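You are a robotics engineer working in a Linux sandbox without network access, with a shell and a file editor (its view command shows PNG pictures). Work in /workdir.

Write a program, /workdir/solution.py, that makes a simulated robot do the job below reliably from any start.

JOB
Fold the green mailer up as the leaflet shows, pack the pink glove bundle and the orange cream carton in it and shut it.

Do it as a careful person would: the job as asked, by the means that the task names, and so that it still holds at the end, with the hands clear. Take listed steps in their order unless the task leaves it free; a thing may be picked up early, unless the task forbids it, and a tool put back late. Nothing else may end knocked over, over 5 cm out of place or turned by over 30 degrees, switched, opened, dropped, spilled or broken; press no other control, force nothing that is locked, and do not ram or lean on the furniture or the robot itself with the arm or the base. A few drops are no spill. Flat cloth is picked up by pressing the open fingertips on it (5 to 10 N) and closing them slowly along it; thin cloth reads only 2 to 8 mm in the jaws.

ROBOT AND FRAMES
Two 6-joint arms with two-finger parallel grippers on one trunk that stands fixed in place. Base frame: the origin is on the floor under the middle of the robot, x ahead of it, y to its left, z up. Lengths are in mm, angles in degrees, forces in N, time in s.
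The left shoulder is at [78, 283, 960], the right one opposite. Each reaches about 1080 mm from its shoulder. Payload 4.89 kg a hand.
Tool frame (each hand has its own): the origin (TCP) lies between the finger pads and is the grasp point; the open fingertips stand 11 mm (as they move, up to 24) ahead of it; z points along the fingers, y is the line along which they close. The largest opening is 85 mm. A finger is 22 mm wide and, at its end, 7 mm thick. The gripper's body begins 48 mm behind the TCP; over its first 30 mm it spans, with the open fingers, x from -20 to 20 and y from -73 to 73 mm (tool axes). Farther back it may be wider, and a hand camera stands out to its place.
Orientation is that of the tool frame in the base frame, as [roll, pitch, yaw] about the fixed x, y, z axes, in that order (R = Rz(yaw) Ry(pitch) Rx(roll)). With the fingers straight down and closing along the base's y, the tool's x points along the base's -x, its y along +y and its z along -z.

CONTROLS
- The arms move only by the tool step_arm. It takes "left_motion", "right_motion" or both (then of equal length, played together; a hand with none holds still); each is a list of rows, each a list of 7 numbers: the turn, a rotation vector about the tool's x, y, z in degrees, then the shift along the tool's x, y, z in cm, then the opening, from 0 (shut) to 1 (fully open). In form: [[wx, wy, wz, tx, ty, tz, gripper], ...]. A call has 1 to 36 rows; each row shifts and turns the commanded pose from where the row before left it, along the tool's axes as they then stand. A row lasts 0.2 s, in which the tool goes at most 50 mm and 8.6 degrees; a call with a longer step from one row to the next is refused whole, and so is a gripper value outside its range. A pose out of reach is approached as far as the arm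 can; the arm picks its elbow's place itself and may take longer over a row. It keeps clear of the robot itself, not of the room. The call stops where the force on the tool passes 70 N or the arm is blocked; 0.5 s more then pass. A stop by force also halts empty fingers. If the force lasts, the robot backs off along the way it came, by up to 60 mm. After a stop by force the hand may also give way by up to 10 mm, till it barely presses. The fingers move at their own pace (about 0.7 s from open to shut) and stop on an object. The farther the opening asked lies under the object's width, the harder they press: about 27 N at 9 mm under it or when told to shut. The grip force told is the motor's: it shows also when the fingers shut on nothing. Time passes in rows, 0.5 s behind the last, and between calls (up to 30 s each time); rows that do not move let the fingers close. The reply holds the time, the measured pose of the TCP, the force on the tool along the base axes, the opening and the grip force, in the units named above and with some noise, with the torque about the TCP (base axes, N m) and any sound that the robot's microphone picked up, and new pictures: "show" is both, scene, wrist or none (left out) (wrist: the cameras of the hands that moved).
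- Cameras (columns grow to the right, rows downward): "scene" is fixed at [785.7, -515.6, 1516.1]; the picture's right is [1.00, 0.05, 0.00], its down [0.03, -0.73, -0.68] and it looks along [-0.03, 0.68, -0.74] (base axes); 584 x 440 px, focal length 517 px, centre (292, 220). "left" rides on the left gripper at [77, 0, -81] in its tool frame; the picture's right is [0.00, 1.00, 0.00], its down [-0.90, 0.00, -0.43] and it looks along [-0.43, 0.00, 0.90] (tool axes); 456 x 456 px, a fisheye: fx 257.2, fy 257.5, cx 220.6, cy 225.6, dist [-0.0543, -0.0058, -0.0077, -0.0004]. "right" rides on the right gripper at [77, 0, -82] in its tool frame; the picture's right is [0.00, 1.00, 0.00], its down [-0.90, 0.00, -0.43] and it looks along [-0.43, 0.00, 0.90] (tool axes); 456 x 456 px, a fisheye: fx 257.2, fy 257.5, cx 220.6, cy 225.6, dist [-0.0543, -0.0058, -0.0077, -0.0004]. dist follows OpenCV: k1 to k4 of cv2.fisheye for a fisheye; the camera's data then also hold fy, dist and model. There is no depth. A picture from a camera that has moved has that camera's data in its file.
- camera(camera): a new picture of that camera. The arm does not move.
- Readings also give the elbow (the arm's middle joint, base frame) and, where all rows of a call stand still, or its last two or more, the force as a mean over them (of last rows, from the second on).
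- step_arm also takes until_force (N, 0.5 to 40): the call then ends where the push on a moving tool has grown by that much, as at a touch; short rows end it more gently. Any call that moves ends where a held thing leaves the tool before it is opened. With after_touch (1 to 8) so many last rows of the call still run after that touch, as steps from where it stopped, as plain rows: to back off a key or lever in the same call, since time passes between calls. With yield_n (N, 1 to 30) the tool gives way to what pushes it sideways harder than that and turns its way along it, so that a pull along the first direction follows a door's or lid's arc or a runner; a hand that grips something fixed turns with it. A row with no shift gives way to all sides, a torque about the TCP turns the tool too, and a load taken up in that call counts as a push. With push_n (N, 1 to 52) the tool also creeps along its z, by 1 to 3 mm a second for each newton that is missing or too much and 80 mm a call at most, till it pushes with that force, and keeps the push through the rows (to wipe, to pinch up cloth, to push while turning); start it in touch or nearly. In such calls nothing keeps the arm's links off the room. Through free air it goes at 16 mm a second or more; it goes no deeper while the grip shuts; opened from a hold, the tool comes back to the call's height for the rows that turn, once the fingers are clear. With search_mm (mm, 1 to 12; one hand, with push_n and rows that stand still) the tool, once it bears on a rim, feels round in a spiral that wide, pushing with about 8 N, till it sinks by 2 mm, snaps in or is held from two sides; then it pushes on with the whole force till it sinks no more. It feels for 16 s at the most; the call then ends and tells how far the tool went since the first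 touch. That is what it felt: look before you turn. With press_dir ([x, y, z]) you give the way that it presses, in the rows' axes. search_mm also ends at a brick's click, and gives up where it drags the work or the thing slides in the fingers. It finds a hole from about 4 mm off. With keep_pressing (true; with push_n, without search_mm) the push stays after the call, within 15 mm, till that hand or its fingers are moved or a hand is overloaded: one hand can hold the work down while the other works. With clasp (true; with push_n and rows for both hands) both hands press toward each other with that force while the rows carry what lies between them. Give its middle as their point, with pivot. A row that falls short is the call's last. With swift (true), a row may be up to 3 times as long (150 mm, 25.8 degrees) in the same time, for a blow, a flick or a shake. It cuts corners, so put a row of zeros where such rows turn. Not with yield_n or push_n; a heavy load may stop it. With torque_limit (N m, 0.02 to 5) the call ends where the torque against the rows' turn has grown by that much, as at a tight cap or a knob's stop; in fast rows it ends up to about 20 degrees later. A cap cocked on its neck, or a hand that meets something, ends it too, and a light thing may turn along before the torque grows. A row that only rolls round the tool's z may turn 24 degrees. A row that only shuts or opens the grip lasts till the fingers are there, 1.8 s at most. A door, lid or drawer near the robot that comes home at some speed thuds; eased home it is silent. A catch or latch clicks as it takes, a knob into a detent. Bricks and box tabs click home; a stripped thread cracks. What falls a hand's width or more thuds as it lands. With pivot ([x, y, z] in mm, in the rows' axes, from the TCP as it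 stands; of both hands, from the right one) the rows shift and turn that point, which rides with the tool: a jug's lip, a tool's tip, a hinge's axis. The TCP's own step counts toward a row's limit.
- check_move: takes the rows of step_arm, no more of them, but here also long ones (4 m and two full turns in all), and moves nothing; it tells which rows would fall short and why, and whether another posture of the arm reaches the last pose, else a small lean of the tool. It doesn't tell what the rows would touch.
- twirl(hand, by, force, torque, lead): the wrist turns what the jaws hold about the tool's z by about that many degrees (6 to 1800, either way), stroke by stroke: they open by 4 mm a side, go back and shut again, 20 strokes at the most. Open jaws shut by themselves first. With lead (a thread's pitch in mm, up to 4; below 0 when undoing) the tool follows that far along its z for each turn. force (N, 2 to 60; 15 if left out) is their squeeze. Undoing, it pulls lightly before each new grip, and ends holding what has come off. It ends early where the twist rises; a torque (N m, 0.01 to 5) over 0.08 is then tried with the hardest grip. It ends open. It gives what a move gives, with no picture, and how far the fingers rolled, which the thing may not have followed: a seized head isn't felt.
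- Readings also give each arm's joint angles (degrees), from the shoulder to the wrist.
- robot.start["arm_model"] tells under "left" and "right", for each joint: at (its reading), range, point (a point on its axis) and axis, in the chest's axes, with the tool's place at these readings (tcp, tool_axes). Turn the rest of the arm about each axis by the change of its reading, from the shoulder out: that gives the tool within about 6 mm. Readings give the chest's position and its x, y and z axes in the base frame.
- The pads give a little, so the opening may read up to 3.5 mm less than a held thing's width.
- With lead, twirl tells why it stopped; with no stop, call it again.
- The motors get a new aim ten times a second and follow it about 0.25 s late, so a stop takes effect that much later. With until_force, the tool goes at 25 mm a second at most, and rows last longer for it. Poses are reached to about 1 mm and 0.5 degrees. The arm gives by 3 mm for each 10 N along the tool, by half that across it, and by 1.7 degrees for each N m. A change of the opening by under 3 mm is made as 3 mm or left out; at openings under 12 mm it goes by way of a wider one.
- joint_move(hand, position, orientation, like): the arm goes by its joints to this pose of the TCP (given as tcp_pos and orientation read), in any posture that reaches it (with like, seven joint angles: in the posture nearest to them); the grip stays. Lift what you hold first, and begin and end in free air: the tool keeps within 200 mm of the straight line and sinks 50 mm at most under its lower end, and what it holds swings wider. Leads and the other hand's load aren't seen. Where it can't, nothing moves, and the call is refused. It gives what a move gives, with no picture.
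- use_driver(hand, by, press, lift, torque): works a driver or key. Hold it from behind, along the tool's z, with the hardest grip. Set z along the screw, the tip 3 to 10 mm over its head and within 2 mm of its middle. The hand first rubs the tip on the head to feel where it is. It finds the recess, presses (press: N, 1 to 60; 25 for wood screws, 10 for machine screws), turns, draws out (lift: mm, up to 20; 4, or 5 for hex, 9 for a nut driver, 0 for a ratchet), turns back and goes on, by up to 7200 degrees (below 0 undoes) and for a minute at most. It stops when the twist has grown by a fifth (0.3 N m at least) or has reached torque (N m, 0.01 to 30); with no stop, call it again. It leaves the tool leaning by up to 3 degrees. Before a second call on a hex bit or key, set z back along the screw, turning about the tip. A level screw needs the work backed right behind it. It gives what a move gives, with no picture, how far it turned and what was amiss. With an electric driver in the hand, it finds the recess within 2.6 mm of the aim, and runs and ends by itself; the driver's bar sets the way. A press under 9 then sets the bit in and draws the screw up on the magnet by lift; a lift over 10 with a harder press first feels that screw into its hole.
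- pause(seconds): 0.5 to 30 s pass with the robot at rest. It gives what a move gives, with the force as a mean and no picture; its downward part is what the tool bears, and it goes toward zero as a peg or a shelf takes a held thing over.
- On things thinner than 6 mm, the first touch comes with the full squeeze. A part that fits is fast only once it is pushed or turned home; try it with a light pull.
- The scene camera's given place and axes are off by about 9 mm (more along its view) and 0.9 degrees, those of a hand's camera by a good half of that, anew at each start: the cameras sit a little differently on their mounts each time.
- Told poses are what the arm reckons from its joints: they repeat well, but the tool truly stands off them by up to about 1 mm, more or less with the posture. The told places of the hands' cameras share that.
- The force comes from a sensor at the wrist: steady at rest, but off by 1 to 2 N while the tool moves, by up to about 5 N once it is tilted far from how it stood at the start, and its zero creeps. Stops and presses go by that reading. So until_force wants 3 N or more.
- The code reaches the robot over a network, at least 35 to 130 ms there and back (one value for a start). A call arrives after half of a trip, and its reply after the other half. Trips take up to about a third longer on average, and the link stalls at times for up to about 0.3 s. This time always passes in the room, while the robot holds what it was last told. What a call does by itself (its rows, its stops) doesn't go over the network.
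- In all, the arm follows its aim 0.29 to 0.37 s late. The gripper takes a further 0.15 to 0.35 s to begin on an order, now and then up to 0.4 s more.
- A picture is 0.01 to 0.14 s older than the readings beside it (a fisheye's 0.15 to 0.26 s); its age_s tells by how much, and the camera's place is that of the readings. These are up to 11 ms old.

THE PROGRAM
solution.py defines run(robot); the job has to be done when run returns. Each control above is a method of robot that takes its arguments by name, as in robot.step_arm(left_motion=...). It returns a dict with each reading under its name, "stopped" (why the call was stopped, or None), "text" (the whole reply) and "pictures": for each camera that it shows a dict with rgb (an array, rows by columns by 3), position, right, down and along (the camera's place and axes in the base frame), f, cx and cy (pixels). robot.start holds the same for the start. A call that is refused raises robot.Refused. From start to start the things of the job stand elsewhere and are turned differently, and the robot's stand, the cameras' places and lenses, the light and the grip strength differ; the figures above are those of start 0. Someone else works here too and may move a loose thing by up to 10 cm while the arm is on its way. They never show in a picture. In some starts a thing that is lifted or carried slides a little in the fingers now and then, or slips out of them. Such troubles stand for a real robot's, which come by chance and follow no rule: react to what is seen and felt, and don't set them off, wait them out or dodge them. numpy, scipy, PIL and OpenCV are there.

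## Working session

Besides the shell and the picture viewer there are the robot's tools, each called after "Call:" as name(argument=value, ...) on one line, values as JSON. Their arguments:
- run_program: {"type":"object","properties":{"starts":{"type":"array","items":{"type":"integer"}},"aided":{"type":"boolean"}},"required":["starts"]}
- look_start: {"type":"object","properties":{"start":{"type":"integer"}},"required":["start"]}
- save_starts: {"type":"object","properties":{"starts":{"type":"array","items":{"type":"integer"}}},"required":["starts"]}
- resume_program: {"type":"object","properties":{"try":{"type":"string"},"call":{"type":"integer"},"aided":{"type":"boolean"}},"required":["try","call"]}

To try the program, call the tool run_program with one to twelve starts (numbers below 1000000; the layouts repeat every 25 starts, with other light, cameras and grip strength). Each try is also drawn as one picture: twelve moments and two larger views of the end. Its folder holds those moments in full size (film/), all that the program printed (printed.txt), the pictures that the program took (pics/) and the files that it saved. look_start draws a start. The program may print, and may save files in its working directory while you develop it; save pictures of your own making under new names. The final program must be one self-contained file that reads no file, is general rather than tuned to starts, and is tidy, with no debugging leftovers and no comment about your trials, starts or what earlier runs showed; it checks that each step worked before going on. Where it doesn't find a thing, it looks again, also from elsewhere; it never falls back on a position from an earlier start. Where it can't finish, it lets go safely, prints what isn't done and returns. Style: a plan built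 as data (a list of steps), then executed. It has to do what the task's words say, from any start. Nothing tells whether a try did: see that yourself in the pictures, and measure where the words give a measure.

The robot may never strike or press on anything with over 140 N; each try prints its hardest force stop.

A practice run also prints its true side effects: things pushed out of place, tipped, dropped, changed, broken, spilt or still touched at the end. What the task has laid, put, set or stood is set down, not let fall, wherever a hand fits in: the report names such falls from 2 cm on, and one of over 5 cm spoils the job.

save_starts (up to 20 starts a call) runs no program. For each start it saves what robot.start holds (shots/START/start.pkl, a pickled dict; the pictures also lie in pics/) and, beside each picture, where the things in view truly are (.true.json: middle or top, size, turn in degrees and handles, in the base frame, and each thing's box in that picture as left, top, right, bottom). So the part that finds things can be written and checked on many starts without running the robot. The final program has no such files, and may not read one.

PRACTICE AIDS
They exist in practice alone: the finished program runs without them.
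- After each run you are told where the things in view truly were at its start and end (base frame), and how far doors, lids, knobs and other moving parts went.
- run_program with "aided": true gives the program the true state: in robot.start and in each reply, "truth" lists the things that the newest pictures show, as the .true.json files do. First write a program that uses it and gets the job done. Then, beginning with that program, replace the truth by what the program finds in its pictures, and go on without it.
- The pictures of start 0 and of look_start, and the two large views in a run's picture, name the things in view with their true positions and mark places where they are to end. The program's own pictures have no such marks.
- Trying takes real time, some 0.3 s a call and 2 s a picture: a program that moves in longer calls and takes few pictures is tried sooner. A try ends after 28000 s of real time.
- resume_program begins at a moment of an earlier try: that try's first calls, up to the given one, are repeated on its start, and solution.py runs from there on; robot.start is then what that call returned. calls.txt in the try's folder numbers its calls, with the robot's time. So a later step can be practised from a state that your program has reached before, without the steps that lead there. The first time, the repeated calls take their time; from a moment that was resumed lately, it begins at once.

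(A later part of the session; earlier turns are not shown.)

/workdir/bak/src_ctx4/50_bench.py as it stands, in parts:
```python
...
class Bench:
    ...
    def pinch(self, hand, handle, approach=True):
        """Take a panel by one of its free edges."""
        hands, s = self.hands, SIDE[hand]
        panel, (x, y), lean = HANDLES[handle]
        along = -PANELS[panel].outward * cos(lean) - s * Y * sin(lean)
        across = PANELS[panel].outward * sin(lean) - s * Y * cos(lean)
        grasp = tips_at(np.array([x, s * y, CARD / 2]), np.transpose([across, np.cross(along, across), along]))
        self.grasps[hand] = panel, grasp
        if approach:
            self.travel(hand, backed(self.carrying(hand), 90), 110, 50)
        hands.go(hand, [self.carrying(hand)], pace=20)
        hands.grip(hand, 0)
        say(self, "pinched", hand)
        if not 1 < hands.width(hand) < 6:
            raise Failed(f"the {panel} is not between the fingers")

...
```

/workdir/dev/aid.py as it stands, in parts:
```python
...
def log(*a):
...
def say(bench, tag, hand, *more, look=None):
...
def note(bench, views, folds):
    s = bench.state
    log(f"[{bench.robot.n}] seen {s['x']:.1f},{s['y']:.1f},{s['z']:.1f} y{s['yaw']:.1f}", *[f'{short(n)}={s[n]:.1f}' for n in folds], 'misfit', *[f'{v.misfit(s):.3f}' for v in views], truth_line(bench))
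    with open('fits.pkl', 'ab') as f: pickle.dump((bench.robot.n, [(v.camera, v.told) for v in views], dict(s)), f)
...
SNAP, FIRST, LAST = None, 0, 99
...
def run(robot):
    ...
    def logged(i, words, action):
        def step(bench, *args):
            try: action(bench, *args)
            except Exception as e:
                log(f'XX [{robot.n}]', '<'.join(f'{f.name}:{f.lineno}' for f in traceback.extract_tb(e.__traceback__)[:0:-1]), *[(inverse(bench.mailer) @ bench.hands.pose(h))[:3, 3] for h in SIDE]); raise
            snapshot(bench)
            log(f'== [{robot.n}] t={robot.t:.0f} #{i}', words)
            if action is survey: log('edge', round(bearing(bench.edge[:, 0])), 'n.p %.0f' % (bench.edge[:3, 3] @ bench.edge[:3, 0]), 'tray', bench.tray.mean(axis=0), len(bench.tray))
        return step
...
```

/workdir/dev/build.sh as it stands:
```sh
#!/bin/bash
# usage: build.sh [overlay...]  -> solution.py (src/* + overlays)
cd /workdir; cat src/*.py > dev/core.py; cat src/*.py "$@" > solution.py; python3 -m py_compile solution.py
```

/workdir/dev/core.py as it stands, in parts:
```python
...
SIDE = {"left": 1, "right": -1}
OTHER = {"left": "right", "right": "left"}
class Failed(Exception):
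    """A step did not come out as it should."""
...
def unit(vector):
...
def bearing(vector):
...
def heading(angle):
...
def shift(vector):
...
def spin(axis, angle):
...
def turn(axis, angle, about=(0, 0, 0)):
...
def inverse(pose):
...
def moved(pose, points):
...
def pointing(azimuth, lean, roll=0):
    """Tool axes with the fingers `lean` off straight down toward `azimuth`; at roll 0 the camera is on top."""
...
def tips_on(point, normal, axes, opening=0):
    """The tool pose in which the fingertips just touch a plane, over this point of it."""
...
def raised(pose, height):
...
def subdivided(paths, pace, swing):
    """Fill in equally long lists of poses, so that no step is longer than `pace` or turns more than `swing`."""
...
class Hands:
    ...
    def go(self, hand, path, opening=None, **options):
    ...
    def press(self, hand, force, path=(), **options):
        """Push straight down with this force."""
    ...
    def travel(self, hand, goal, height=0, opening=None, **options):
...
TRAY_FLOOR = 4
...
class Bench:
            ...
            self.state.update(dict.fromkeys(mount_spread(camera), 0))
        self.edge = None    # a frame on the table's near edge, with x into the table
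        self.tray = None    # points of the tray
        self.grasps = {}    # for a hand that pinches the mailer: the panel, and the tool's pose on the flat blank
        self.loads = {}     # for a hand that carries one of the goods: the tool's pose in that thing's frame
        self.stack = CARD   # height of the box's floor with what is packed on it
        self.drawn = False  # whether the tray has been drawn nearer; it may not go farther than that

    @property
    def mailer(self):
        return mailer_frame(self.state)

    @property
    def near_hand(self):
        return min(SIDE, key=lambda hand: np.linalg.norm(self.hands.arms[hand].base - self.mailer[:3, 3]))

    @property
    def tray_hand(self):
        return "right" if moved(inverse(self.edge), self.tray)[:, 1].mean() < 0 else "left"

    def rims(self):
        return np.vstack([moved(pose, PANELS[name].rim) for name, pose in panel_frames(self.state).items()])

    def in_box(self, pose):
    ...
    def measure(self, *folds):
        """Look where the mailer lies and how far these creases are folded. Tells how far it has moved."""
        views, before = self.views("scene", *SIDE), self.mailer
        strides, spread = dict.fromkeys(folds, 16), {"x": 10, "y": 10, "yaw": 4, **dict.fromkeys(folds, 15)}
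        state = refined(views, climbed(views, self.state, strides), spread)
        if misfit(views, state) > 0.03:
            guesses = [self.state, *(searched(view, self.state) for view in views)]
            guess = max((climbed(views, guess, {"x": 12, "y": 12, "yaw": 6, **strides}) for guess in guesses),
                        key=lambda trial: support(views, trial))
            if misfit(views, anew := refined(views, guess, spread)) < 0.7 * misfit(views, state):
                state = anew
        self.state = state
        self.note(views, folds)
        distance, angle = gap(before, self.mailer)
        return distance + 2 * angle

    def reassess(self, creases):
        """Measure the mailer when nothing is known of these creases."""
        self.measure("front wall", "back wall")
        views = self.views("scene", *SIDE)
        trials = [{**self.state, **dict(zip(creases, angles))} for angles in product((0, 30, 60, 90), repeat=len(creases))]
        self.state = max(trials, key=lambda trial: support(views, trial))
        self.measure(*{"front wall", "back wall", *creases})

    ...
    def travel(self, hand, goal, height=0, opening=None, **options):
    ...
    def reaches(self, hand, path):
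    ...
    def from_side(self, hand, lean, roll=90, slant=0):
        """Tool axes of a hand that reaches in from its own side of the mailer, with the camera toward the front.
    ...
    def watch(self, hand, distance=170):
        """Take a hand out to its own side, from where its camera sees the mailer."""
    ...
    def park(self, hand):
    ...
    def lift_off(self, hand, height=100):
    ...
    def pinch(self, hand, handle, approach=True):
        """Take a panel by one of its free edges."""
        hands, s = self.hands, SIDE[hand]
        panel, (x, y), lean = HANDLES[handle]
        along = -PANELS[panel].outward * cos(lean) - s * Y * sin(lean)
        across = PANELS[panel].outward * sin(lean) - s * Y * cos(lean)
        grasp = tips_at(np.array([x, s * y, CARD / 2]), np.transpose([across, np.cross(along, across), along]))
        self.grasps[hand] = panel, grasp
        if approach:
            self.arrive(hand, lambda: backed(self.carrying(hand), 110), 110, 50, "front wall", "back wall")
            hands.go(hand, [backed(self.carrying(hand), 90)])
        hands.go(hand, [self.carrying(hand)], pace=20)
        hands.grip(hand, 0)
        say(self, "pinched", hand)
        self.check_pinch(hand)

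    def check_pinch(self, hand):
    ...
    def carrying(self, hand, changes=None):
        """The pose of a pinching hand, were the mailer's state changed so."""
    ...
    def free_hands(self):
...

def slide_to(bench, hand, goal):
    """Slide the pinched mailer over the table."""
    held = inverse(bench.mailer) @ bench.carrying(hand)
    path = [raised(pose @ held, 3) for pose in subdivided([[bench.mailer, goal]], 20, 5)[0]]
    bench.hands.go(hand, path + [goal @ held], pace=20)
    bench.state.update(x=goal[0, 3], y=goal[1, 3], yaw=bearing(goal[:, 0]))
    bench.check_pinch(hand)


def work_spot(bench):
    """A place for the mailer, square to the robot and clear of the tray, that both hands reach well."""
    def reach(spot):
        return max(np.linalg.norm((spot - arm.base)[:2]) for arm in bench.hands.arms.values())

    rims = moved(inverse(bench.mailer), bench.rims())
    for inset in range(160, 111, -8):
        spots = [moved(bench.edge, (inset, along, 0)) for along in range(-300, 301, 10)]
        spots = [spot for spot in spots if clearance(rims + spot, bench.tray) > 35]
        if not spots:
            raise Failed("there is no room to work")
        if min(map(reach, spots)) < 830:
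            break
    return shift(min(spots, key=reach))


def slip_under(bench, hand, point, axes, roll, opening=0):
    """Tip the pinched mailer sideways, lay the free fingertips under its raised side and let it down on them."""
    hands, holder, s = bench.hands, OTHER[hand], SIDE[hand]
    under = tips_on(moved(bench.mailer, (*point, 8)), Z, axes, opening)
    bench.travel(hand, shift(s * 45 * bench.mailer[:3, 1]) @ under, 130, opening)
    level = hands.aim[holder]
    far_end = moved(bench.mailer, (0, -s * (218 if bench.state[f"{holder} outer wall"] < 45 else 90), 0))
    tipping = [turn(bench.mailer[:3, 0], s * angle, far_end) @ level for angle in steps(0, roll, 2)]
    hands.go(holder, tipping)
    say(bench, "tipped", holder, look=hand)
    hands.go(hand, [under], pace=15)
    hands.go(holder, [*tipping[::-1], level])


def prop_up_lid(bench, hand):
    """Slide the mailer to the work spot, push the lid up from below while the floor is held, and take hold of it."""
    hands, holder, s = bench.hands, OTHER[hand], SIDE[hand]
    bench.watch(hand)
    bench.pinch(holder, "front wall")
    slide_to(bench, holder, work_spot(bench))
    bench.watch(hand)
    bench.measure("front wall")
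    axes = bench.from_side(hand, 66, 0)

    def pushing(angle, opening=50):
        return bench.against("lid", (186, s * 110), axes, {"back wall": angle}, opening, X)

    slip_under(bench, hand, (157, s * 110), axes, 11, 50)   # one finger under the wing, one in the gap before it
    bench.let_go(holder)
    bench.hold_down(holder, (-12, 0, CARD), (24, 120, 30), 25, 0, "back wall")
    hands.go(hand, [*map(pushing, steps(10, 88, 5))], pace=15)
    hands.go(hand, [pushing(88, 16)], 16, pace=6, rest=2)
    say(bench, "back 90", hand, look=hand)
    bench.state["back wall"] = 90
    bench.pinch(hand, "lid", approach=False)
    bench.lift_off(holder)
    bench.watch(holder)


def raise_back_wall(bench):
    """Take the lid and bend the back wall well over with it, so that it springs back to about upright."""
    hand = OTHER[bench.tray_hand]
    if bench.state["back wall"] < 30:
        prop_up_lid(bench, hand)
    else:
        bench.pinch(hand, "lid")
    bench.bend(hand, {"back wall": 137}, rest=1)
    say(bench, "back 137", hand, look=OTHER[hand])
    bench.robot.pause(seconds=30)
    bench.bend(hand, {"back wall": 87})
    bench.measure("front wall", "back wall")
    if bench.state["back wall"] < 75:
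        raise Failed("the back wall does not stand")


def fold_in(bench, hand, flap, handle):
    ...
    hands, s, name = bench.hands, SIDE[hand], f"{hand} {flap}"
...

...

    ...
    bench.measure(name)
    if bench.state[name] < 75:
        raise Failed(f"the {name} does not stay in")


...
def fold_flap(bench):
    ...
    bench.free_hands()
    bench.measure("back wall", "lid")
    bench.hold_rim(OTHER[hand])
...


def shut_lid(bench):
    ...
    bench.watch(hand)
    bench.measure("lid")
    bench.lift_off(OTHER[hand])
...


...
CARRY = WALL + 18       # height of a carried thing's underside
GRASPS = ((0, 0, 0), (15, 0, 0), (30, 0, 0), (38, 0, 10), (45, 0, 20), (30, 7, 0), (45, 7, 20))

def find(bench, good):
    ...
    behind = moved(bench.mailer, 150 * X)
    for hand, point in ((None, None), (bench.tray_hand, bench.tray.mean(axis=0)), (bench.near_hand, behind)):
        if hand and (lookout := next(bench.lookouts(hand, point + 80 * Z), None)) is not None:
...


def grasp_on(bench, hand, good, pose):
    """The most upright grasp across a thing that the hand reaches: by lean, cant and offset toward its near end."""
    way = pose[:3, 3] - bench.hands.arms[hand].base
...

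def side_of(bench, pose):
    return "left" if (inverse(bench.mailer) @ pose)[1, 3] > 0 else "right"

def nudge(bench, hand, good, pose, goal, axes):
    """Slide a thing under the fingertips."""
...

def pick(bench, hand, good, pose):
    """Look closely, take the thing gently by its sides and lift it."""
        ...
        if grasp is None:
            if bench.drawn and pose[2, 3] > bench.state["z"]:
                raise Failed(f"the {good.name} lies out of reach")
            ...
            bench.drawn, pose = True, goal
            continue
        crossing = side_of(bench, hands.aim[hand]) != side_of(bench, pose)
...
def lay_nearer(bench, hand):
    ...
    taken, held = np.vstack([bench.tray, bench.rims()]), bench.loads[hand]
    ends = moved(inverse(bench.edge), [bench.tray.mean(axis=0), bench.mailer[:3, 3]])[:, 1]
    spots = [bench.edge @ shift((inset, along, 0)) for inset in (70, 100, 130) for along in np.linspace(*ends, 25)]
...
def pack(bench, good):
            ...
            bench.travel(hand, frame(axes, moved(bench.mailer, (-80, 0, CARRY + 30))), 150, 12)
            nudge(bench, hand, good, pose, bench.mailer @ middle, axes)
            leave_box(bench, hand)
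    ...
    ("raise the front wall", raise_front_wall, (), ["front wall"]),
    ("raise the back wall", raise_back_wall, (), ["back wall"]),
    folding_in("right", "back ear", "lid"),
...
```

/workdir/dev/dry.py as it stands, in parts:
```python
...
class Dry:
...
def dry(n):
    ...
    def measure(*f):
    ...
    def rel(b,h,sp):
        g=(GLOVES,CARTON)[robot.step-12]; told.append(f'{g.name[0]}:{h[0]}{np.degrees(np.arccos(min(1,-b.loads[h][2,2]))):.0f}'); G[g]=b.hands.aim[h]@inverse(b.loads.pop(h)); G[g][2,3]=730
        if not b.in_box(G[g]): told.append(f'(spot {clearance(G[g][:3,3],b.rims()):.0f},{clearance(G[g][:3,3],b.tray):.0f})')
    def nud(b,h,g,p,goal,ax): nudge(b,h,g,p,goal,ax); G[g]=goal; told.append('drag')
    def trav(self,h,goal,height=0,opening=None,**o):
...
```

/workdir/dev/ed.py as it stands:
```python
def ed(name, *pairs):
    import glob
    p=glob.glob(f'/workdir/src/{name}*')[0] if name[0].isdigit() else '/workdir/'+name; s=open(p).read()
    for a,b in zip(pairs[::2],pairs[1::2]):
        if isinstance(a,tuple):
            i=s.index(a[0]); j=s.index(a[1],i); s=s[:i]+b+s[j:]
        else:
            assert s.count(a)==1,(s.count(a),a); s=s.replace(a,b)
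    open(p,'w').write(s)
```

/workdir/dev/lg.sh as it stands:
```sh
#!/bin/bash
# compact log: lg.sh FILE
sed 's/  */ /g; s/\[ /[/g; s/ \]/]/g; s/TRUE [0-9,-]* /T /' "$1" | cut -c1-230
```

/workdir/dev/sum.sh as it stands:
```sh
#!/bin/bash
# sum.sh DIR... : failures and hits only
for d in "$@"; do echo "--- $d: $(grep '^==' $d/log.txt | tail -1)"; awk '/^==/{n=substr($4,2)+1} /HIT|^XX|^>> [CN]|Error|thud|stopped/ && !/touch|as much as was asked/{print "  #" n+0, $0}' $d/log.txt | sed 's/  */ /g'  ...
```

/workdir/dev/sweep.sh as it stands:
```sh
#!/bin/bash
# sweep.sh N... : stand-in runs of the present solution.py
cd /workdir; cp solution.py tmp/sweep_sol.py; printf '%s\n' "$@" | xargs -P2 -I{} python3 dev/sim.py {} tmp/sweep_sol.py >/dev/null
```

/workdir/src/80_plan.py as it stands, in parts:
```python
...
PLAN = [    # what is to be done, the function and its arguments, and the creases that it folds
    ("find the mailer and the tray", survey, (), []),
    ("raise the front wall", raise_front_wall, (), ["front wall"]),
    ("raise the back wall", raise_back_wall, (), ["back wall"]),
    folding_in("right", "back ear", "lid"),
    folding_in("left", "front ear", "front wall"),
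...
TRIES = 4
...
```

```bash
cd /workdir; PYTHONPATH=dev python3 - <<'E'
from ed import ed
ed('70',
'GRASPS = ((0, 0, 0), (15, 0, 0), (30, 0, 0), (38, 0, 10), (45, 0, 20), (30, 7, 0), (45, 7, 20))',
'''DRAW = 42               # how far a thing that lies out of reach is drawn nearer
GRASPS = (              # the hand's lean, its offset toward the thing's near end, and its slant toward the arm
    (0, 0, 0), (15, 0, 0), (30, 0, 0), (38, 10, 0), (38, 22, 0), (38, 22, 4), (38, 25, 8))''',
('    """The most upright grasp','def side_of'),'''    """The most upright grasp across a thing that the hand reaches."""
    way = pose[:3, 3] - bench.hands.arms[hand].base
    pose = pose if way @ pose[:3, 0] > 0 else pose @ turn(Z, 180)
    for lean, offset, slant in GRASPS:
        slant *= np.sign(way @ pose[:3, 1])
        axes = spin(X, slant) @ pointing(slant, lean, 180)
        grasp = pose @ tips_on(np.array([-offset, 0, 3 if lean else 6]), Z, axes, good.width + 12)
        if bench.reaches(hand, [shift(8 * unit(way)) @ raised(grasp, 45), grasp]):
            return grasp
    return None


''',
('def nudge','def pick'),'''def nudge(bench, hand, point, axes, change):
    """Press the fingertips on what lies at this point and slide it by this change of pose."""
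    hands, tips = bench.hands, tips_on(point, Z, axes)
    bench.travel(hand, raised(tips, 30), CARRY + 30, 0)
    hands.go(hand, [raised(tips, 2)], pace=5, until_force=6)
    hands.press(hand, 9, rest=6)
    say(bench, "nudging", hand, (hands.pose(hand) - tips)[:3, 3], look=hand)
    hands.press(hand, 9, [change @ hands.aim[hand]], pace=5, swing=3)
    say(bench, "nudged", hand, (hands.pose(hand) - tips)[:3, 3], look=hand)
    bench.lift_off(hand, CARRY)


def draw_nearer(bench, hand, good, pose):
    """Slide a far thing toward the hand's arm; with its tray, if it lies on that. Gives its new pose."""
    on_tray = pose[2, 3] > bench.state["z"]
    if on_tray and bench.drawn:
        raise Failed(f"the {good.name} lies out of reach")
    middle = bench.tray_middle if on_tray else moved(pose, good.height * Z)
    way = bearing(middle - bench.hands.arms[hand].base)
    change = shift(-DRAW * heading(way))
    nudge(bench, hand, middle - (38 if on_tray else 8) * heading(way), pointing(way, 30, 180), change)
    if on_tray:
        bench.drawn, bench.tray = True, moved(change, bench.tray)
    return change @ pose


''',
('            if bench.drawn and pose','            continue'),'''            pose = draw_nearer(bench, hand, good, pose)
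''',
'nudge(bench, hand, good, pose, bench.mailer @ middle, axes)','nudge(bench, hand, moved(pose, good.height * Z), axes, bench.mailer @ middle @ inverse(pose))',
'(bench.tray_hand, bench.tray.mean(axis=0))','(bench.tray_hand, bench.tray_middle)','[bench.tray.mean(axis=0), bench.mailer','[bench.tray_middle, bench.mailer')
ed('50','''    @property
    def tray_hand(self):
        return "right" if moved(inverse(self.edge), self.tray)[:, 1].mean() < 0 else "left"
''','''    @property
    def tray_middle(self):
        return np.array([*cv2.minAreaRect(self.tray[:, :2].astype(np.float32))[0], self.state["z"] + TRAY_FLOOR])

    @property
    def tray_hand(self):
        return "right" if self.tray_middle[1] < self.state["y"] else "left"
''')
ed('60',('def slide_to(bench','def work_spot'),'',
'def slip_under(','''def slide_to_work_spot(bench):
    """Take the mailer by its front wall and slide it over the table."""
    hand = OTHER[bench.near_hand]
    bench.pinch(hand, "front wall")
    goal, held = work_spot(bench), inverse(bench.mailer) @ bench.carrying(hand)
    bench.park(OTHER[hand])
    path = [raised(pose @ held, 3) for pose in subdivided([[bench.mailer, goal]], 20, 5)[0]]
    bench.hands.go(hand, path + [goal @ held], pace=20)
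    bench.state.update(x=goal[0, 3], y=goal[1, 3], yaw=0)
    bench.watch(OTHER[hand])
    bench.check_pinch(hand)
    if bench.measure("front wall") > 25:
        raise Failed("the mailer did not follow the hand")


def slip_under(''',
('    """Slide the mailer to the work spot, push','    axes = bench.from_side(hand, 66'),'''    """Push the lid up from below while the floor is held, and take hold of it."""
    hands, holder, s = bench.hands, OTHER[hand], SIDE[hand]
    if holder not in bench.grasps:
        bench.free_hands()
        bench.pinch(holder, "front wall")
        bench.measure("front wall")
''',
'def raise_back_wall(bench):','def raise_back_wall(bench, hand):','    hand = OTHER[bench.tray_hand]\n','')
ed('80','''    ("raise the back wall", raise_back_wall, (), ''','''    ("slide the mailer to where both hands reach it", slide_to_work_spot, (), []),
    ("raise the back wall", raise_back_wall, ("left",), ''')
ed('dev/dry.py','robot.step-12','robot.step-13',"    def nud(b,h,g,p,goal,ax): nudge(b,h,g,p,goal,ax); G[g]=goal; told.append('drag')","    def nud(b,h,p,ax,ch): nudge(b,h,p,ax,ch); G.update({g:ch@P for g,P in G.items() if P[2,3]>731}); told.append('drag')")
ed('dev/aid.py',"bench.tray.mean(axis=0), len(bench.tray)","bench.tray_middle, np.array(cv2.minAreaRect(bench.tray[:, :2].astype(np.float32))[1])")
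E
dev/build.sh dev/aid.py; python3 dev/dry.py | sed 's/#3llow=81.@[a-z_:0-9]*//'
```

```text
0 (645,164 i136) p:r0 o:r38 (spot 125,110) o:r0 | 
1 (695,221 i112) p:r30 (spot 103,107) p:r0 drag o:r38 (spot 96,97) o:r0 |  #12rlow=808@hold_down:779 #15rlow=808@hold_down:779
2 (645,164 i136) p:r0 o:r38 (spot 128,106) o:r0 |  #13relbow=14@pick:1225
3 (623,149 i160) p:r0 o:r38 (spot 222,103) o:r0 | 
4 (643,166 i136) drag p:r38 (spot 124,113) p:r0 o:r38 (spot 124,113) o:r0 | 
5 (643,166 i136) drag p:r38 (spot 114,104) p:r0 o:r15 (spot 114,104) o:r0 | 
6 (644,165 i136) p:r0 o:r38 (spot 129,106) o:r0 |  #13relbow=14@pick:1225
7 (630,143 i160) p:r0 o:r30 (spot 136,104) o:r0 | 
8 (642,167 i136) p:r0 o:r38 (spot 135,114) o:r0 |  #13relbow=10@pick:1225
9 (626,146 i160) p:r0 o:r30 (spot 169,117) o:r0 | 
10 (496,-4 i160) p:r0 o:r0 | #1lplate=53@raise_front_wall:920 
11 (646,163 i136) p:r0 o:r38 (spot 139,102) o:r0 |  #13relbow=15@pick:1225
12 (546,-13 i160) p:r0 o:r0 | 
13 (593,109 i160) p:r0 o:r15 (spot 179,107) o:r0 | 
14 (646,162 i136) p:r0 o:r30 (spot 100,104) o:r0 |  #14relbow=16@pick:1225
15 (628,144 i160) p:r0 o:r15 (spot 126,106) o:r0 |  #14relbow=17@pick:1225
16 (661,185 i112) p:r15 (spot 96,92) p:r0 o:r38 (spot 96,92) o:r0 |  #12rlow=814@hold_down:779 #15rlow=814@hold_down:779
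17 (663,253 i112) p:r15 (spot 91,85) p:r0 drag o:r38 (spot 85,80) o:r0 |  #12rlow=801@hold_down:779 #15rlow=801@hold_down:779
18 (625,147 i160) p:r0 o:r30 (spot 154,109) o:r0 | 
19 (644,165 i136) p:r0 o:r38 (spot 129,106) o:r0 |  #13relbow=14@pick:1225
20 (647,162 i136) p:r0 o:r30 (spot 103,110) o:r0 |  #14relbow=17@pick:1225
21 (596,4 i160) p:r0 o:r0 | 
22 (496,-18 i160) p:r0 o:r0 | #1lplate=55@raise_front_wall:920 
23 (625,147 i160) p:r0 o:r30 (spot 181,109) o:r0 | 
24 (546,-5 i160) p:r0 o:r0 | 
```

```bash
cd /workdir
dev/build.sh dev/aid.py tmp/one.py; time dev/sweep.sh 17 22 4 5 10 13; dev/sum.sh tmp/sim/{17,22,4,5,10,13}
```

```text
--- tmp/sim/17: == [394] t=536 #14 pack the orange cream carton
 #1 !! [36] HIT right:knuckle~front wall
 #5 !! [94] HIT left:knuckle~left lid wing
 #8 !! [172] HIT left:knuckle~left outer wall left:knuckle~left inner wall
 #8 !! [174] HIT left:knuckle~left inner wall
 #8 !! [176] HIT left:palm~left wall top
 #8 !! [177] HIT left:palm~left wall top
 #8 !! [179] HIT left:palm~left wall top
--- tmp/sim/22: == [110] t=203 #4 fold in the right back ear
 #1 !! [39] HIT left:CHEST
 #1 !! [40] HIT left:CHEST left:knuckle~front wall
 #5 !! [111] HIT left:knuckle~left lid wing
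 #5 XX [133] fold_in:1036 [-10.7 168.8 170. ] [-60.1 -45.3 58.6]
 #5 >> Could not fold in the left front ear: the left front ear does not stay in
 #5 >> Not done: fold in the left front ear; fold in the right front ear; fold in the left back ear; roll the left side over; roll the right side over; fold in the right 
--- tmp/sim/4: == [397] t=537 #14 pack the orange cream carton
 #1 !! [36] HIT right:knuckle~front wall
 #5 !! [94] HIT left:knuckle~left lid wing
 #8 !! [172] HIT left:knuckle~left outer wall left:knuckle~left inner wall
 #8 !! [174] HIT left:knuckle~left outer wall left:knuckle~left inner wall
 #8 !! [176] HIT left:palm~left wall top
 #8 !! [177] HIT left:palm~left wall top
 #8 !! [179] HIT left:palm~left wall top
--- tmp/sim/5: == [394] t=535 #14 pack the orange cream carton
 #1 !! [36] HIT right:knuckle~front wall
 #5 !! [94] HIT left:knuckle~left lid wing
 #8 !! [172] HIT left:knuckle~left outer wall left:knuckle~left inner wall
 #8 !! [174] HIT left:knuckle~left inner wall
 #8 !! [176] HIT left:palm~left wall top
 #8 !! [177] HIT left:palm~left wall top
 #8 !! [179] HIT left:palm~left wall top
--- tmp/sim/10: == [360] t=509 #14 pack the orange cream carton
 #1 !! [35] HIT left:CHEST
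 #1 !! [36] HIT left:CHEST left:knuckle~front wall
 #5 !! [107] HIT left:knuckle~left lid wing
 #8 !! [179] HIT left:knuckle~left inner wall
 #8 !! [180] HIT left:knuckle~left inner wall
 #8 !! [185] HIT left:knuckle~left outer wall left:knuckle~left inner wall
 #8 !! [187] HIT left:knuckle~left inner wall
--- tmp/sim/13: == [110] t=197 #4 fold in the right back ear
 #1 !! [40] HIT right:knuckle~front wall
 #5 !! [111] HIT left:knuckle~left lid wing
 #5 XX [133] fold_in:1036 [ -8.8 168.5 170. ] [-59.1 -45.3 58.6]
 #5 >> Could not fold in the left front ear: the left front ear does not stay in
 #5 >> Not done: fold in the left front ear; fold in the right front ear; fold in the left back ear; roll the left side over; roll the right side over; fold in the right 
real	5m12.294s
user	10m15.734s
sys	0m1.074s
```

```bash
cd /workdir; cat > dev/sum.sh <<'E'
#!/bin/bash
# sum.sh DIR... : failures and unexpected hits only
for d in "$@"; do echo "--- $d: $(grep '^==' $d/log.txt | tail -1)"; sed -E 's/ (left|right):(knuckle|palm)~(left|right) (outer wall|inner wall|wall top)//g; s/ [a-z]*:knuckle~(front wall|left lid wing|right lid wing)//' $d/log.txt | awk '/^==/{n=substr($4,2)+1} /HIT .|^XX|^>> C|Error|thud|stopped/ && !/touch|as much as was asked/{print "  #" n+0, $0}' | sed 's/  */ /g' | cut -c1-170 | head -${N:-7}; done
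E
N=9 dev/sum.sh tmp/sim/{17,4,5,10}; dev/lg.sh tmp/sim/13/log.txt | tail -12 | head -9;  dev/lg.sh tmp/sim/4/log.txt | tail -12 | head -7
```

```text
--- tmp/sim/17: == [394] t=536 #14 pack the orange cream carton
 #12 !! [263] HIT right:WRIST-LOW
 #12 !! [264] HIT right:WRIST-LOW
 #12 !! [265] HIT right:WRIST-LOW
 #12 !! [269] HIT right:WRIST-LOW
 #12 !! [270] HIT right:WRIST-LOW
 #12 !! [271] HIT right:WRIST-LOW
 #12 !! [272] HIT right:WRIST-LOW
 #12 !! [275] HIT right:WRIST-LOW
 #12 !! [276] HIT right:WRIST-LOW
--- tmp/sim/4: == [397] t=537 #14 pack the orange cream carton
 #13 !! [293] HIT right:finger~tray
 #13 !! [295] HIT right:finger~tray
 #13 !! [306] HIT right:finger~tray
 #13 !! [307] HIT right:finger~tray
 #13 !! [334] HIT right:knuckle~lid
 #13 !! [336] HIT right:knuckle~lid
 #15 XX [423] shut_lid:1148 [-11.7 170.6 170. ] [ -6.5 -169.8 170. ]
 #15 >> Could not shut the lid: the lid does not stay shut
--- tmp/sim/5: == [394] t=535 #14 pack the orange cream carton
 #13 !! [293] HIT right:finger~tray
 #13 !! [295] HIT right:finger~tray
 #13 !! [331] HIT right:knuckle~lid
 #13 !! [333] HIT right:knuckle~lid
 #15 XX [420] shut_lid:1148 [-11.9 170.4 170. ] [ -5.4 -169.9 170. ]
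 #15 >> Could not shut the lid: the lid does not stay shut
--- tmp/sim/10: == [360] t=509 #14 pack the orange cream carton
 #1 !! [35] HIT left:CHEST
 #1 !! [36] HIT left:CHEST
 #13 !! [317] HIT right:knuckle~lid
 #13 !! [319] HIT right:knuckle~lid
 #15 XX [386] shut_lid:1148 [-10.9 169.4 170. ] [ -6.7 -171.2 170. ]
 #15 >> Could not shut the lid: the lid does not stay shut
== [110] t=197 #4 fold in the right back ear
 !! [111] HIT left:knuckle~left lid wing
[117] seen 590.6,107.8,729.8 y-0.1 fw=78.9 bw=72.3 misfit 0.000 0.000 0.000 T y-0 t0 bw=72 fw=81 rbe=94
[120] pinched r p[-67.5 -43.9 57.6] e[0. 0. -0.] F[-2.4 -0.6 -0.4] w2.1 oF[0. 0. 0.] 
[124] seen 591.1,107.9,729.8 y-0.2 fw=83.7 bw=72.2 misfit 0.000 0.000 0.014 T y-0 t0 bw=72 fw=87 rbe=94
[127] left front ear pushed l p[-35.3 76. 44.6] e[0.4 0.2 0.1] F[1.6 0.5 0.5] w0.0 oF[-1.8 -0.3 -0.6] T y0 t2 bw=69 fw=85 lfe=160 rbe=94
[133] seen 590.1,109.4,729.8 y0.1 lfe=74.1 misfit 0.050 0.071 0.035 T y-0 t3 bw=67 fw=84 lfe=97 rbe=94
XX [133] fold_in:1036 [-8.8 168.5 170.] [-59.1 -45.3 58.6]
>> Could not fold in the left front ear: the left front ear does not stay in
[400] seen 650.5,166.1,729.9 y-1.0 l=-28.3 tf=52.5 misfit 0.014 0.004 0.004 p(650,166,742 y89 t0) o(651,166,760 y89 t0) T y-1 t0 bw=84 fw=84 llw=93 l=-20 rlw=93 tf=53
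[404] seen 650.7,166.3,729.9 y-0.9 misfit 0.011 0.004 0.004 p(650,166,742 y89 t0) o(651,166,760 y89 t0) T y-1 t0 bw=84 fw=84 llw=93 l=-20 rlw=93 tf=53
[406] holding r p[-8.3 -101.7 81.] e[0. 0. 0.] F[-1.1 0.5 19.9] w60.0 oF[0. 0. 0.] [-0.3 0.1 -0.3] 
[410] lid 88 l p[-43.7 -0.2 92.] e[-0. -0.2 0.5] F[-0.1 -1.2 1.9] w38.0 oF[-1.5 0.1 20.1] p(651,165,742 y89 t0) o(651,153,760 y89 t0) T y-1 t0 bw=91 fw=84 llw=93 l=86 rlw=93 tf=92
[412] pressed l p[-43.9 -1.5 86.9] e[0. 0. 0.] F[-1.2 -6.2 9.9] w38.0 oF[-3.5 0.4 20.2] p(650,165,742 y89 t0) o(650,152,760 y89 t0) T y-1 t0 bw=91 fw=84 llw=93 l=90 rlw=93 tf=89
[417] seen 649.4,165.8,729.9 y-1.0 l=62.1 misfit 0.042 0.134 0.075 p(650,163,742 y90 t0) o(650,144,760 y89 t0) T y-1 t0 bw=91 fw=84 llw=93 l=61 rlw=93 tf=64
[423] seen 649.1,165.5,729.9 y-1.1 l=61.8 misfit 0.026 0.132 0.129 p(650,163,742 y90 t0) o(650,143,760 y89 t0) T y-1 t0 bw=91 fw=84 llw=93 l=61 rlw=93 tf=64
```

```bash
cd /workdir; PYTHONPATH=dev python3 - <<'E'
from ed import ed
import re
ed('50','''        """Look where the mailer lies and how far these creases are folded. Tells how far it has moved."""
        views, before = self.views("scene", *SIDE), self.mailer
''','''        """Look where the mailer lies and how its raised walls and these creases stand. Tells how far it has moved."""
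        views, before = self.views("scene", *SIDE), self.mailer
        folds += tuple(wall for wall in ("front wall", "back wall") if self.state[wall] > 20)
''','''110, 50, "front wall", "back wall")''','110, 50)','''            self.measure("front wall", "back wall")''','''            self.measure()''',
'''        self.measure("front wall", "back wall")''','''        self.measure()''','self.measure(*{"front wall", "back wall", *creases})','self.measure(*creases)')
ed('60','if bench.measure("front wall") > 25','if bench.measure() > 25','''        bench.measure("front wall")
    axes''','''        bench.measure()
    axes''','bench.measure("front wall", "back wall")','bench.measure()','''    bench.watch(hand)
    bench.measure("front wall")''','''    bench.watch(hand)
    bench.measure()''','bench.measure("back wall", "lid")','bench.measure("lid")','if bench.state[name] < 75','if bench.state[name] < 70')
ed('dev/aid.py',"for n in folds]","for n in dict.fromkeys(folds)]")
E
dev/build.sh dev/aid.py
```

```text
(no output)
```

Call:
run_program(starts=[22,4,17], aided=true)

```text
start 22: the program ran to its end; ended at 384 s after 319 calls; force stops 0; side effects: none; picture: runs/026_start22/film.png
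truly, at the start (base frame, mm): green mailer middle [484.0, -318.0, 731.0], turned -84.0 degrees; pink glove bundle middle [469.0, -625.0, 743.0], turned -90.0 degrees; green mailer inside top [488.0, -317.0, 733.0], turned -84.0 degrees; orange cream carton middle [609.0, -625.0, 743.0], turned -90.0 degrees; green mailer right wall top middle [501.0, -472.0, 731.0], turned to 0.0 degrees (shut 90.0, open 0.0); green mailer right inner wall middle [505.0, -506.0, 731.0], turned to 0.0 degrees (shut 90.0, open 0.0); green mailer right outer wall middle [497.0, -437.0, 731.0], turned to -0.0 degrees (shut 90.0, open 0.0); green mailer right front ear middle [410.0, -437.0, 731.0], turned to -0.0 degrees (shut 90.0, open 0.0); green mailer left inner wall middle [463.0, -130.0, 731.0], turned to 0.0 degrees (shut 90.0, open 0.0); green mailer left wall top middle [467.0, -164.0, 731.0], turned to 0.0 degrees (shut 90.0, open 0.0); green mailer right back ear middle [582.0, -417.0, 731.0], turned to 0.0 degrees (shut 90.0, open 0.0); green mailer left outer wall middle [470.0, -198.0, 731.0], turned to -0.0 degrees (shut 90.0, open 0.0); small blue tray middle [539.0, -625.0, 734.0], turned -90.0 degrees; green mailer left back ear middle [558.0, -199.0, 731.0], turned to 0.0 degrees (shut 90.0, open 0.0); green mailer front wall middle [397.0, -328.0, 731.0], turned to 0.0 degrees (shut 90.0, open 0.0); green mailer left front ear middle [385.0, -218.0, 731.0], turned to -0.0 degrees (shut 90.0, open 0.0)
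truly, at the end (base frame, mm): green mailer middle [424.0, -317.0, 731.0], turned -101.0 degrees; pink glove bundle middle [469.0, -625.0, 743.0], turned -90.0 degrees; green mailer inside top [427.0, -318.0, 733.0], turned -101.0 degrees; orange cream carton middle [609.0, -625.0, 743.0], turned -90.0 degrees; green mailer right wall top middle [393.0, -469.0, 732.0], turned to -0.0 degrees (shut 90.0, open 0.0); green mailer right inner wall middle [386.0, -503.0, 732.0], turned to -0.0 degrees (shut 90.0, open 0.0); green mailer right outer wall middle [400.0, -435.0, 732.0], turned to 0.0 degrees (shut 90.0, open 0.0); green mailer left front ear middle [360.0, -192.0, 732.0], turned to 0.0 degrees (shut 90.0, open 0.0); green mailer left inner wall middle [461.0, -132.0, 732.0], turned to -0.0 degrees (shut 90.0, open 0.0); green mailer left wall top middle [454.0, -165.0, 732.0], turned to -0.0 degrees (shut 90.0, open 0.0); green mailer left outer wall middle [447.0, -200.0, 732.0], turned to 0.0 degrees (shut 90.0, open 0.0); green mailer right front ear middle [317.0, -408.0, 732.0], turned to 0.0 degrees (shut 90.0, open 0.0); green mailer right back ear middle [487.0, -442.0, 732.0], turned to 0.0 degrees (shut 90.0, open 0.0); green mailer left back ear middle [530.0, -227.0, 732.0], turned to 0.0 degrees (shut 90.0, open 0.0); green mailer front wall middle [338.0, -300.0, 732.0], turned to 0.0 degrees (shut 90.0, open 0.0); green mailer back wall middle [510.0, -335.0, 732.0], turned to 0.0 degrees (shut 90.0, open 0.0)
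truly, parts that move: green mailer right wall top turns from 90 (shut) to 0 (open) degrees: 0 at the start, 0 to 0 on the way, -0 at the end; green mailer right inner wall turns from 90 (shut) to 0 (open) degrees: 0 at the start, 0 to 0 on the way, -0 at the end; green mailer right outer wall turns from 90 (shut) to 0 (open) degrees: -0 at the start, -0 to 0.2 on the way, 0 at the end; green mailer right front ear turns from 90 (shut) to 0 (open) degrees: -0 at the start, -0 to -0 on the way, 0 at the end; green mailer left inner wall turns from 90 (shut) to 0 (open) degrees: 0 at the start, 0 to 0 on the way, -0 at the end; green mailer left wall top turns from 90 (shut) to 0 (open) degrees: 0 at the start, 0 to 0 on the way, -0 at the end; green mailer right back ear turns from 90 (shut) to 0 (open) degrees: 0 at the start, 0 to 0 on the way, 0 at the end; green mailer left outer wall turns from 90 (shut) to 0 (open) degrees: -0 at the start, -0 to -0 on the way, 0 at the end
Could not raise the front wall: the blank does not slide to the table's edge
Could not raise the front wall: the blank does not slide to the table's edge
Could not raise the front wall: the blank does not slide to the table's edge
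Could not raise the front wall: the blank does not slide to the table's edge
Not done: raise the front wall; slide the mailer to where both hands reach it; raise the back wall; fold in the right back ear; fold in the left front ear; fold in the right front ear; fold in the left back ear; roll the left side over; roll the right side over; fold in the right lid wing; fold in the left lid wing; crease the tuck flap; pack the pink glove bundle; pack the orange cream carton; shut the lid

start 4: the program ran to its end; ended at 533 s after 298 calls; force stops 0; side effects: none; picture: runs/026_start4/film.png
truly, at the start (base frame, mm): green mailer middle [752.0, 133.0, 731.0], turned -41.0 degrees; pink glove bundle middle [985.0, -108.0, 743.0], turned -153.0 degrees; green mailer inside top [755.0, 136.0, 733.0], turned -41.0 degrees; orange cream carton middle [1049.0, -232.0, 743.0], turned -153.0 degrees; green mailer left inner wall middle [609.0, 256.0, 731.0], turned to 0.0 degrees (shut 90.0, open 0.0); green mailer left wall top middle [635.0, 234.0, 731.0], turned to 0.0 degrees (shut 90.0, open 0.0); green mailer left back ear middle [725.0, 270.0, 731.0], turned to 0.0 degrees (shut 90.0, open 0.0); green mailer left outer wall middle [661.0, 211.0, 731.0], turned to -0.0 degrees (shut 90.0, open 0.0); green mailer left lid wing middle [790.0, 331.0, 731.0], turned to 0.0 degrees (shut 90.0, open 0.0); green mailer left front ear middle [612.0, 139.0, 731.0], turned to -0.0 degrees (shut 90.0, open 0.0); green mailer back wall middle [809.0, 200.0, 731.0], turned to -0.0 degrees (shut 90.0, open 0.0); green mailer lid middle [866.0, 265.0, 731.0], turned to -0.0 degrees (shut 90.0, open 0.0); green mailer front wall middle [695.0, 66.0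, 731.0], turned to 0.0 degrees (shut 90.0, open 0.0); green mailer tuck flap middle [920.0, 328.0, 731.0], turned to -0.0 degrees (shut 90.0, open 0.0); green mailer right back ear middle [892.0, 127.0, 731.0], turned to 0.0 degrees (shut 90.0, open 0.0); green mailer right lid wing middle [942.0, 200.0, 731.0], turned to 0.0 degrees (shut 90.0, open 0.0)
truly, at the end (base frame, mm): green mailer middle [629.0, 160.0, 731.0], turned -98.0 degrees; pink glove bundle middle [985.0, -108.0, 743.0], turned -153.0 degrees; green mailer inside top [633.0, 159.0, 733.0], turned -98.0 degrees; orange cream carton middle [1049.0, -232.0, 743.0], turned -153.0 degrees; green mailer right lid wing middle [691.0, 49.0, 848.0], turned to 0.1 degrees (shut 90.0, open 0.0); green mailer left inner wall middle [644.0, 262.0, 803.0], turned to 68.1 degrees (shut 90.0, open 0.0); green mailer left wall top middle [648.0, 287.0, 784.0], turned to 29.5 degrees (shut 90.0, open 0.0); green mailer left lid wing middle [719.0, 248.0, 848.0], turned to 4.7 degrees (shut 90.0, open 0.0); green mailer right back ear middle [654.0, 71.0, 766.0], turned to 91.7 degrees (shut 90.0, open 0.0); green mailer left front ear middle [604.0, 250.0, 766.0], turned to 87.8 degrees (shut 90.0, open 0.0); green mailer left outer wall middle [645.0, 267.0, 756.0], turned to 50.9 degrees (shut 90.0, open 0.0); green mailer right front ear middle [579.0, 84.0, 766.0], turned to 95.6 degrees (shut 90.0, open 0.0); green mailer right wall top middle [606.0, 7.0, 732.0], turned to 1.0 degrees (shut 90.0, open 0.0); green mailer right inner wall middle [601.0, -27.0, 733.0], turned to 1.0 degrees (shut 90.0, open 0.0); green mailer right outer wall middle [611.0, 41.0, 732.0], turned to 0.1 degrees (shut 90.0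, open 0.0); green mailer left back ear middle [679.0, 239.0, 766.0], turned to 89.6 degrees (shut 90.0, open 0.0)
truly, parts that move: green mailer left inner wall turns from 90 (shut) to 0 (open) degrees: 0 at the start, 0 to 119.4 on the way, 68.1 at the end; green mailer left wall top turns from 90 (shut) to 0 (open) degrees: 0 at the start, 0 to 69.1 on the way, 29.5 at the end; green mailer left back ear turns from 90 (shut) to 0 (open) degrees: 0 at the start, -1.7 to 154.4 on the way, 89.6 at the end; green mailer left outer wall turns from 90 (shut) to 0 (open) degrees: -0 at the start, -0 to 90.8 on the way, 50.9 at the end; green mailer left lid wing turns from 90 (shut) to 0 (open) degrees: 0 at the start, 0 to 15.5 on the way, 4.7 at the end; green mailer left front ear turns from 90 (shut) to 0 (open) degrees: -0 at the start, -0 to 158.2 on the way, 87.8 at the end; green mailer back wall turns from 90 (shut) to 0 (open) degrees: -0 at the start, -0 to 135.7 on the way, 78.8 at the end; green mailer lid turns from 90 (shut) to 0 (open) degrees: -0 at the start, -2.2 to 8.2 on the way, 1.3 at the end
Could not roll the left side over: the tabs of the left wall did not click home
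Could not roll the left side over: the left wall is not doubled over between the fingers
Could not roll the left side over: the left wall is not doubled over between the fingers
Could not roll the left side over: the left wall is not doubled over between the fingers
Not done: roll the left side over; roll the right side over; fold in the right lid wing; fold in the left lid wing; crease the tuck flap; pack the pink glove bundle; pack the orange cream carton; shut the lid

start 17: the program ran to its end; ended at 552 s after 294 calls; force stops 0; side effects: none; picture: runs/026_start17/film.png
truly, at the start (base frame, mm): green mailer middle [740.0, 288.0, 731.0], turned -47.0 degrees; pink glove bundle middle [915.0, 31.0, 743.0], turned -45.0 degrees; green mailer inside top [743.0, 291.0, 733.0], turned -47.0 degrees; orange cream carton middle [1014.0, 130.0, 743.0], turned -45.0 degrees; green mailer left inner wall middle [611.0, 426.0, 731.0], turned to 0.0 degrees (shut 90.0, open 0.0); green mailer left wall top middle [634.0, 401.0, 731.0], turned to 0.0 degrees (shut 90.0, open 0.0); green mailer left back ear middle [728.0, 427.0, 731.0], turned to 0.0 degrees (shut 90.0, open 0.0); green mailer left outer wall middle [658.0, 375.0, 731.0], turned to -0.0 degrees (shut 90.0, open 0.0); green mailer left lid wing middle [799.0, 480.0, 731.0], turned to 0.0 degrees (shut 90.0, open 0.0); green mailer left front ear middle [601.0, 309.0, 731.0], turned to -0.0 degrees (shut 90.0, open 0.0); green mailer back wall middle [804.0, 348.0, 731.0], turned to -0.0 degrees (shut 90.0, open 0.0); green mailer lid middle [867.0, 407.0, 731.0], turned to -0.0 degrees (shut 90.0, open 0.0); green mailer front wall middle [676.0, 228.0, 731.0], turned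 to 0.0 degrees (shut 90.0, open 0.0); green mailer tuck flap middle [928.0, 463.0, 731.0], turned to -0.0 degrees (shut 90.0, open 0.0)
truly, at the end (base frame, mm): green mailer middle [654.0, 248.0, 731.0], turned -101.0 degrees; pink glove bundle middle [915.0, 31.0, 743.0], turned -45.0 degrees; green mailer inside top [658.0, 248.0, 733.0], turned -101.0 degrees; orange cream carton middle [1014.0, 130.0, 743.0], turned -45.0 degrees; green mailer right lid wing middle [710.0, 135.0, 848.0], turned to 0.2 degrees (shut 90.0, open 0.0); green mailer left inner wall middle [674.0, 349.0, 803.0], turned to 68.3 degrees (shut 90.0, open 0.0); green mailer left wall top middle [679.0, 374.0, 784.0], turned to 29.9 degrees (shut 90.0, open 0.0); green mailer left lid wing middle [748.0, 332.0, 848.0], turned to 4.8 degrees (shut 90.0, open 0.0); green mailer right back ear middle [674.0, 159.0, 766.0], turned to 91.9 degrees (shut 90.0, open 0.0); green mailer left front ear middle [634.0, 340.0, 766.0], turned to 87.5 degrees (shut 90.0, open 0.0); green mailer left outer wall middle [675.0, 354.0, 756.0], turned to 51.1 degrees (shut 90.0, open 0.0); green mailer right front ear middle [600.0, 175.0, 766.0], turned to 95.2 degrees (shut 90.0, open 0.0); green mailer right wall top middle [623.0, 97.0, 732.0], turned to 0.4 degrees (shut 90.0, open 0.0); green mailer right inner wall middle [616.0, 63.0, 732.0], turned to 0.2 degrees (shut 90.0, open 0.0); green mailer right outer wall middle [630.0, 131.0, 732.0], turned to 0.0 degrees (shut 90.0, open 0.0); green mailer left back ear middle [708.0, 324.0, 766.0], turned to 89.5 degrees (shut 90.0, open 0.0)
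truly, parts that move: green mailer left inner wall turns from 90 (shut) to 0 (open) degrees: 0 at the start, 0 to 118.9 on the way, 68.3 at the end; green mailer left wall top turns from 90 (shut) to 0 (open) degrees: 0 at the start, 0 to 71.2 on the way, 29.9 at the end; green mailer left back ear turns from 90 (shut) to 0 (open) degrees: 0 at the start, -2.1 to 156.9 on the way, 89.5 at the end; green mailer left outer wall turns from 90 (shut) to 0 (open) degrees: -0 at the start, -0 to 90.8 on the way, 51.1 at the end; green mailer left lid wing turns from 90 (shut) to 0 (open) degrees: 0 at the start, 0 to 15.9 on the way, 4.8 at the end; green mailer left front ear turns from 90 (shut) to 0 (open) degrees: -0 at the start, -0 to 155.1 on the way, 87.5 at the end; green mailer back wall turns from 90 (shut) to 0 (open) degrees: -0 at the start, -0 to 136 on the way, 79.1 at the end; green mailer lid turns from 90 (shut) to 0 (open) degrees: -0 at the start, -0.8 to 7.5 on the way, 1.3 at the end
Could not roll the left side over: the tabs of the left wall did not click home
Could not roll the left side over: the left wall is not doubled over between the fingers
Could not roll the left side over: the left wall is not doubled over between the fingers
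Could not roll the left side over: the left wall is not doubled over between the fingers
Not done: roll the left side over; roll the right side over; fold in the right lid wing; fold in the left lid wing; crease the tuck flap; pack the pink glove bundle; pack the orange cream carton; shut the lid
```

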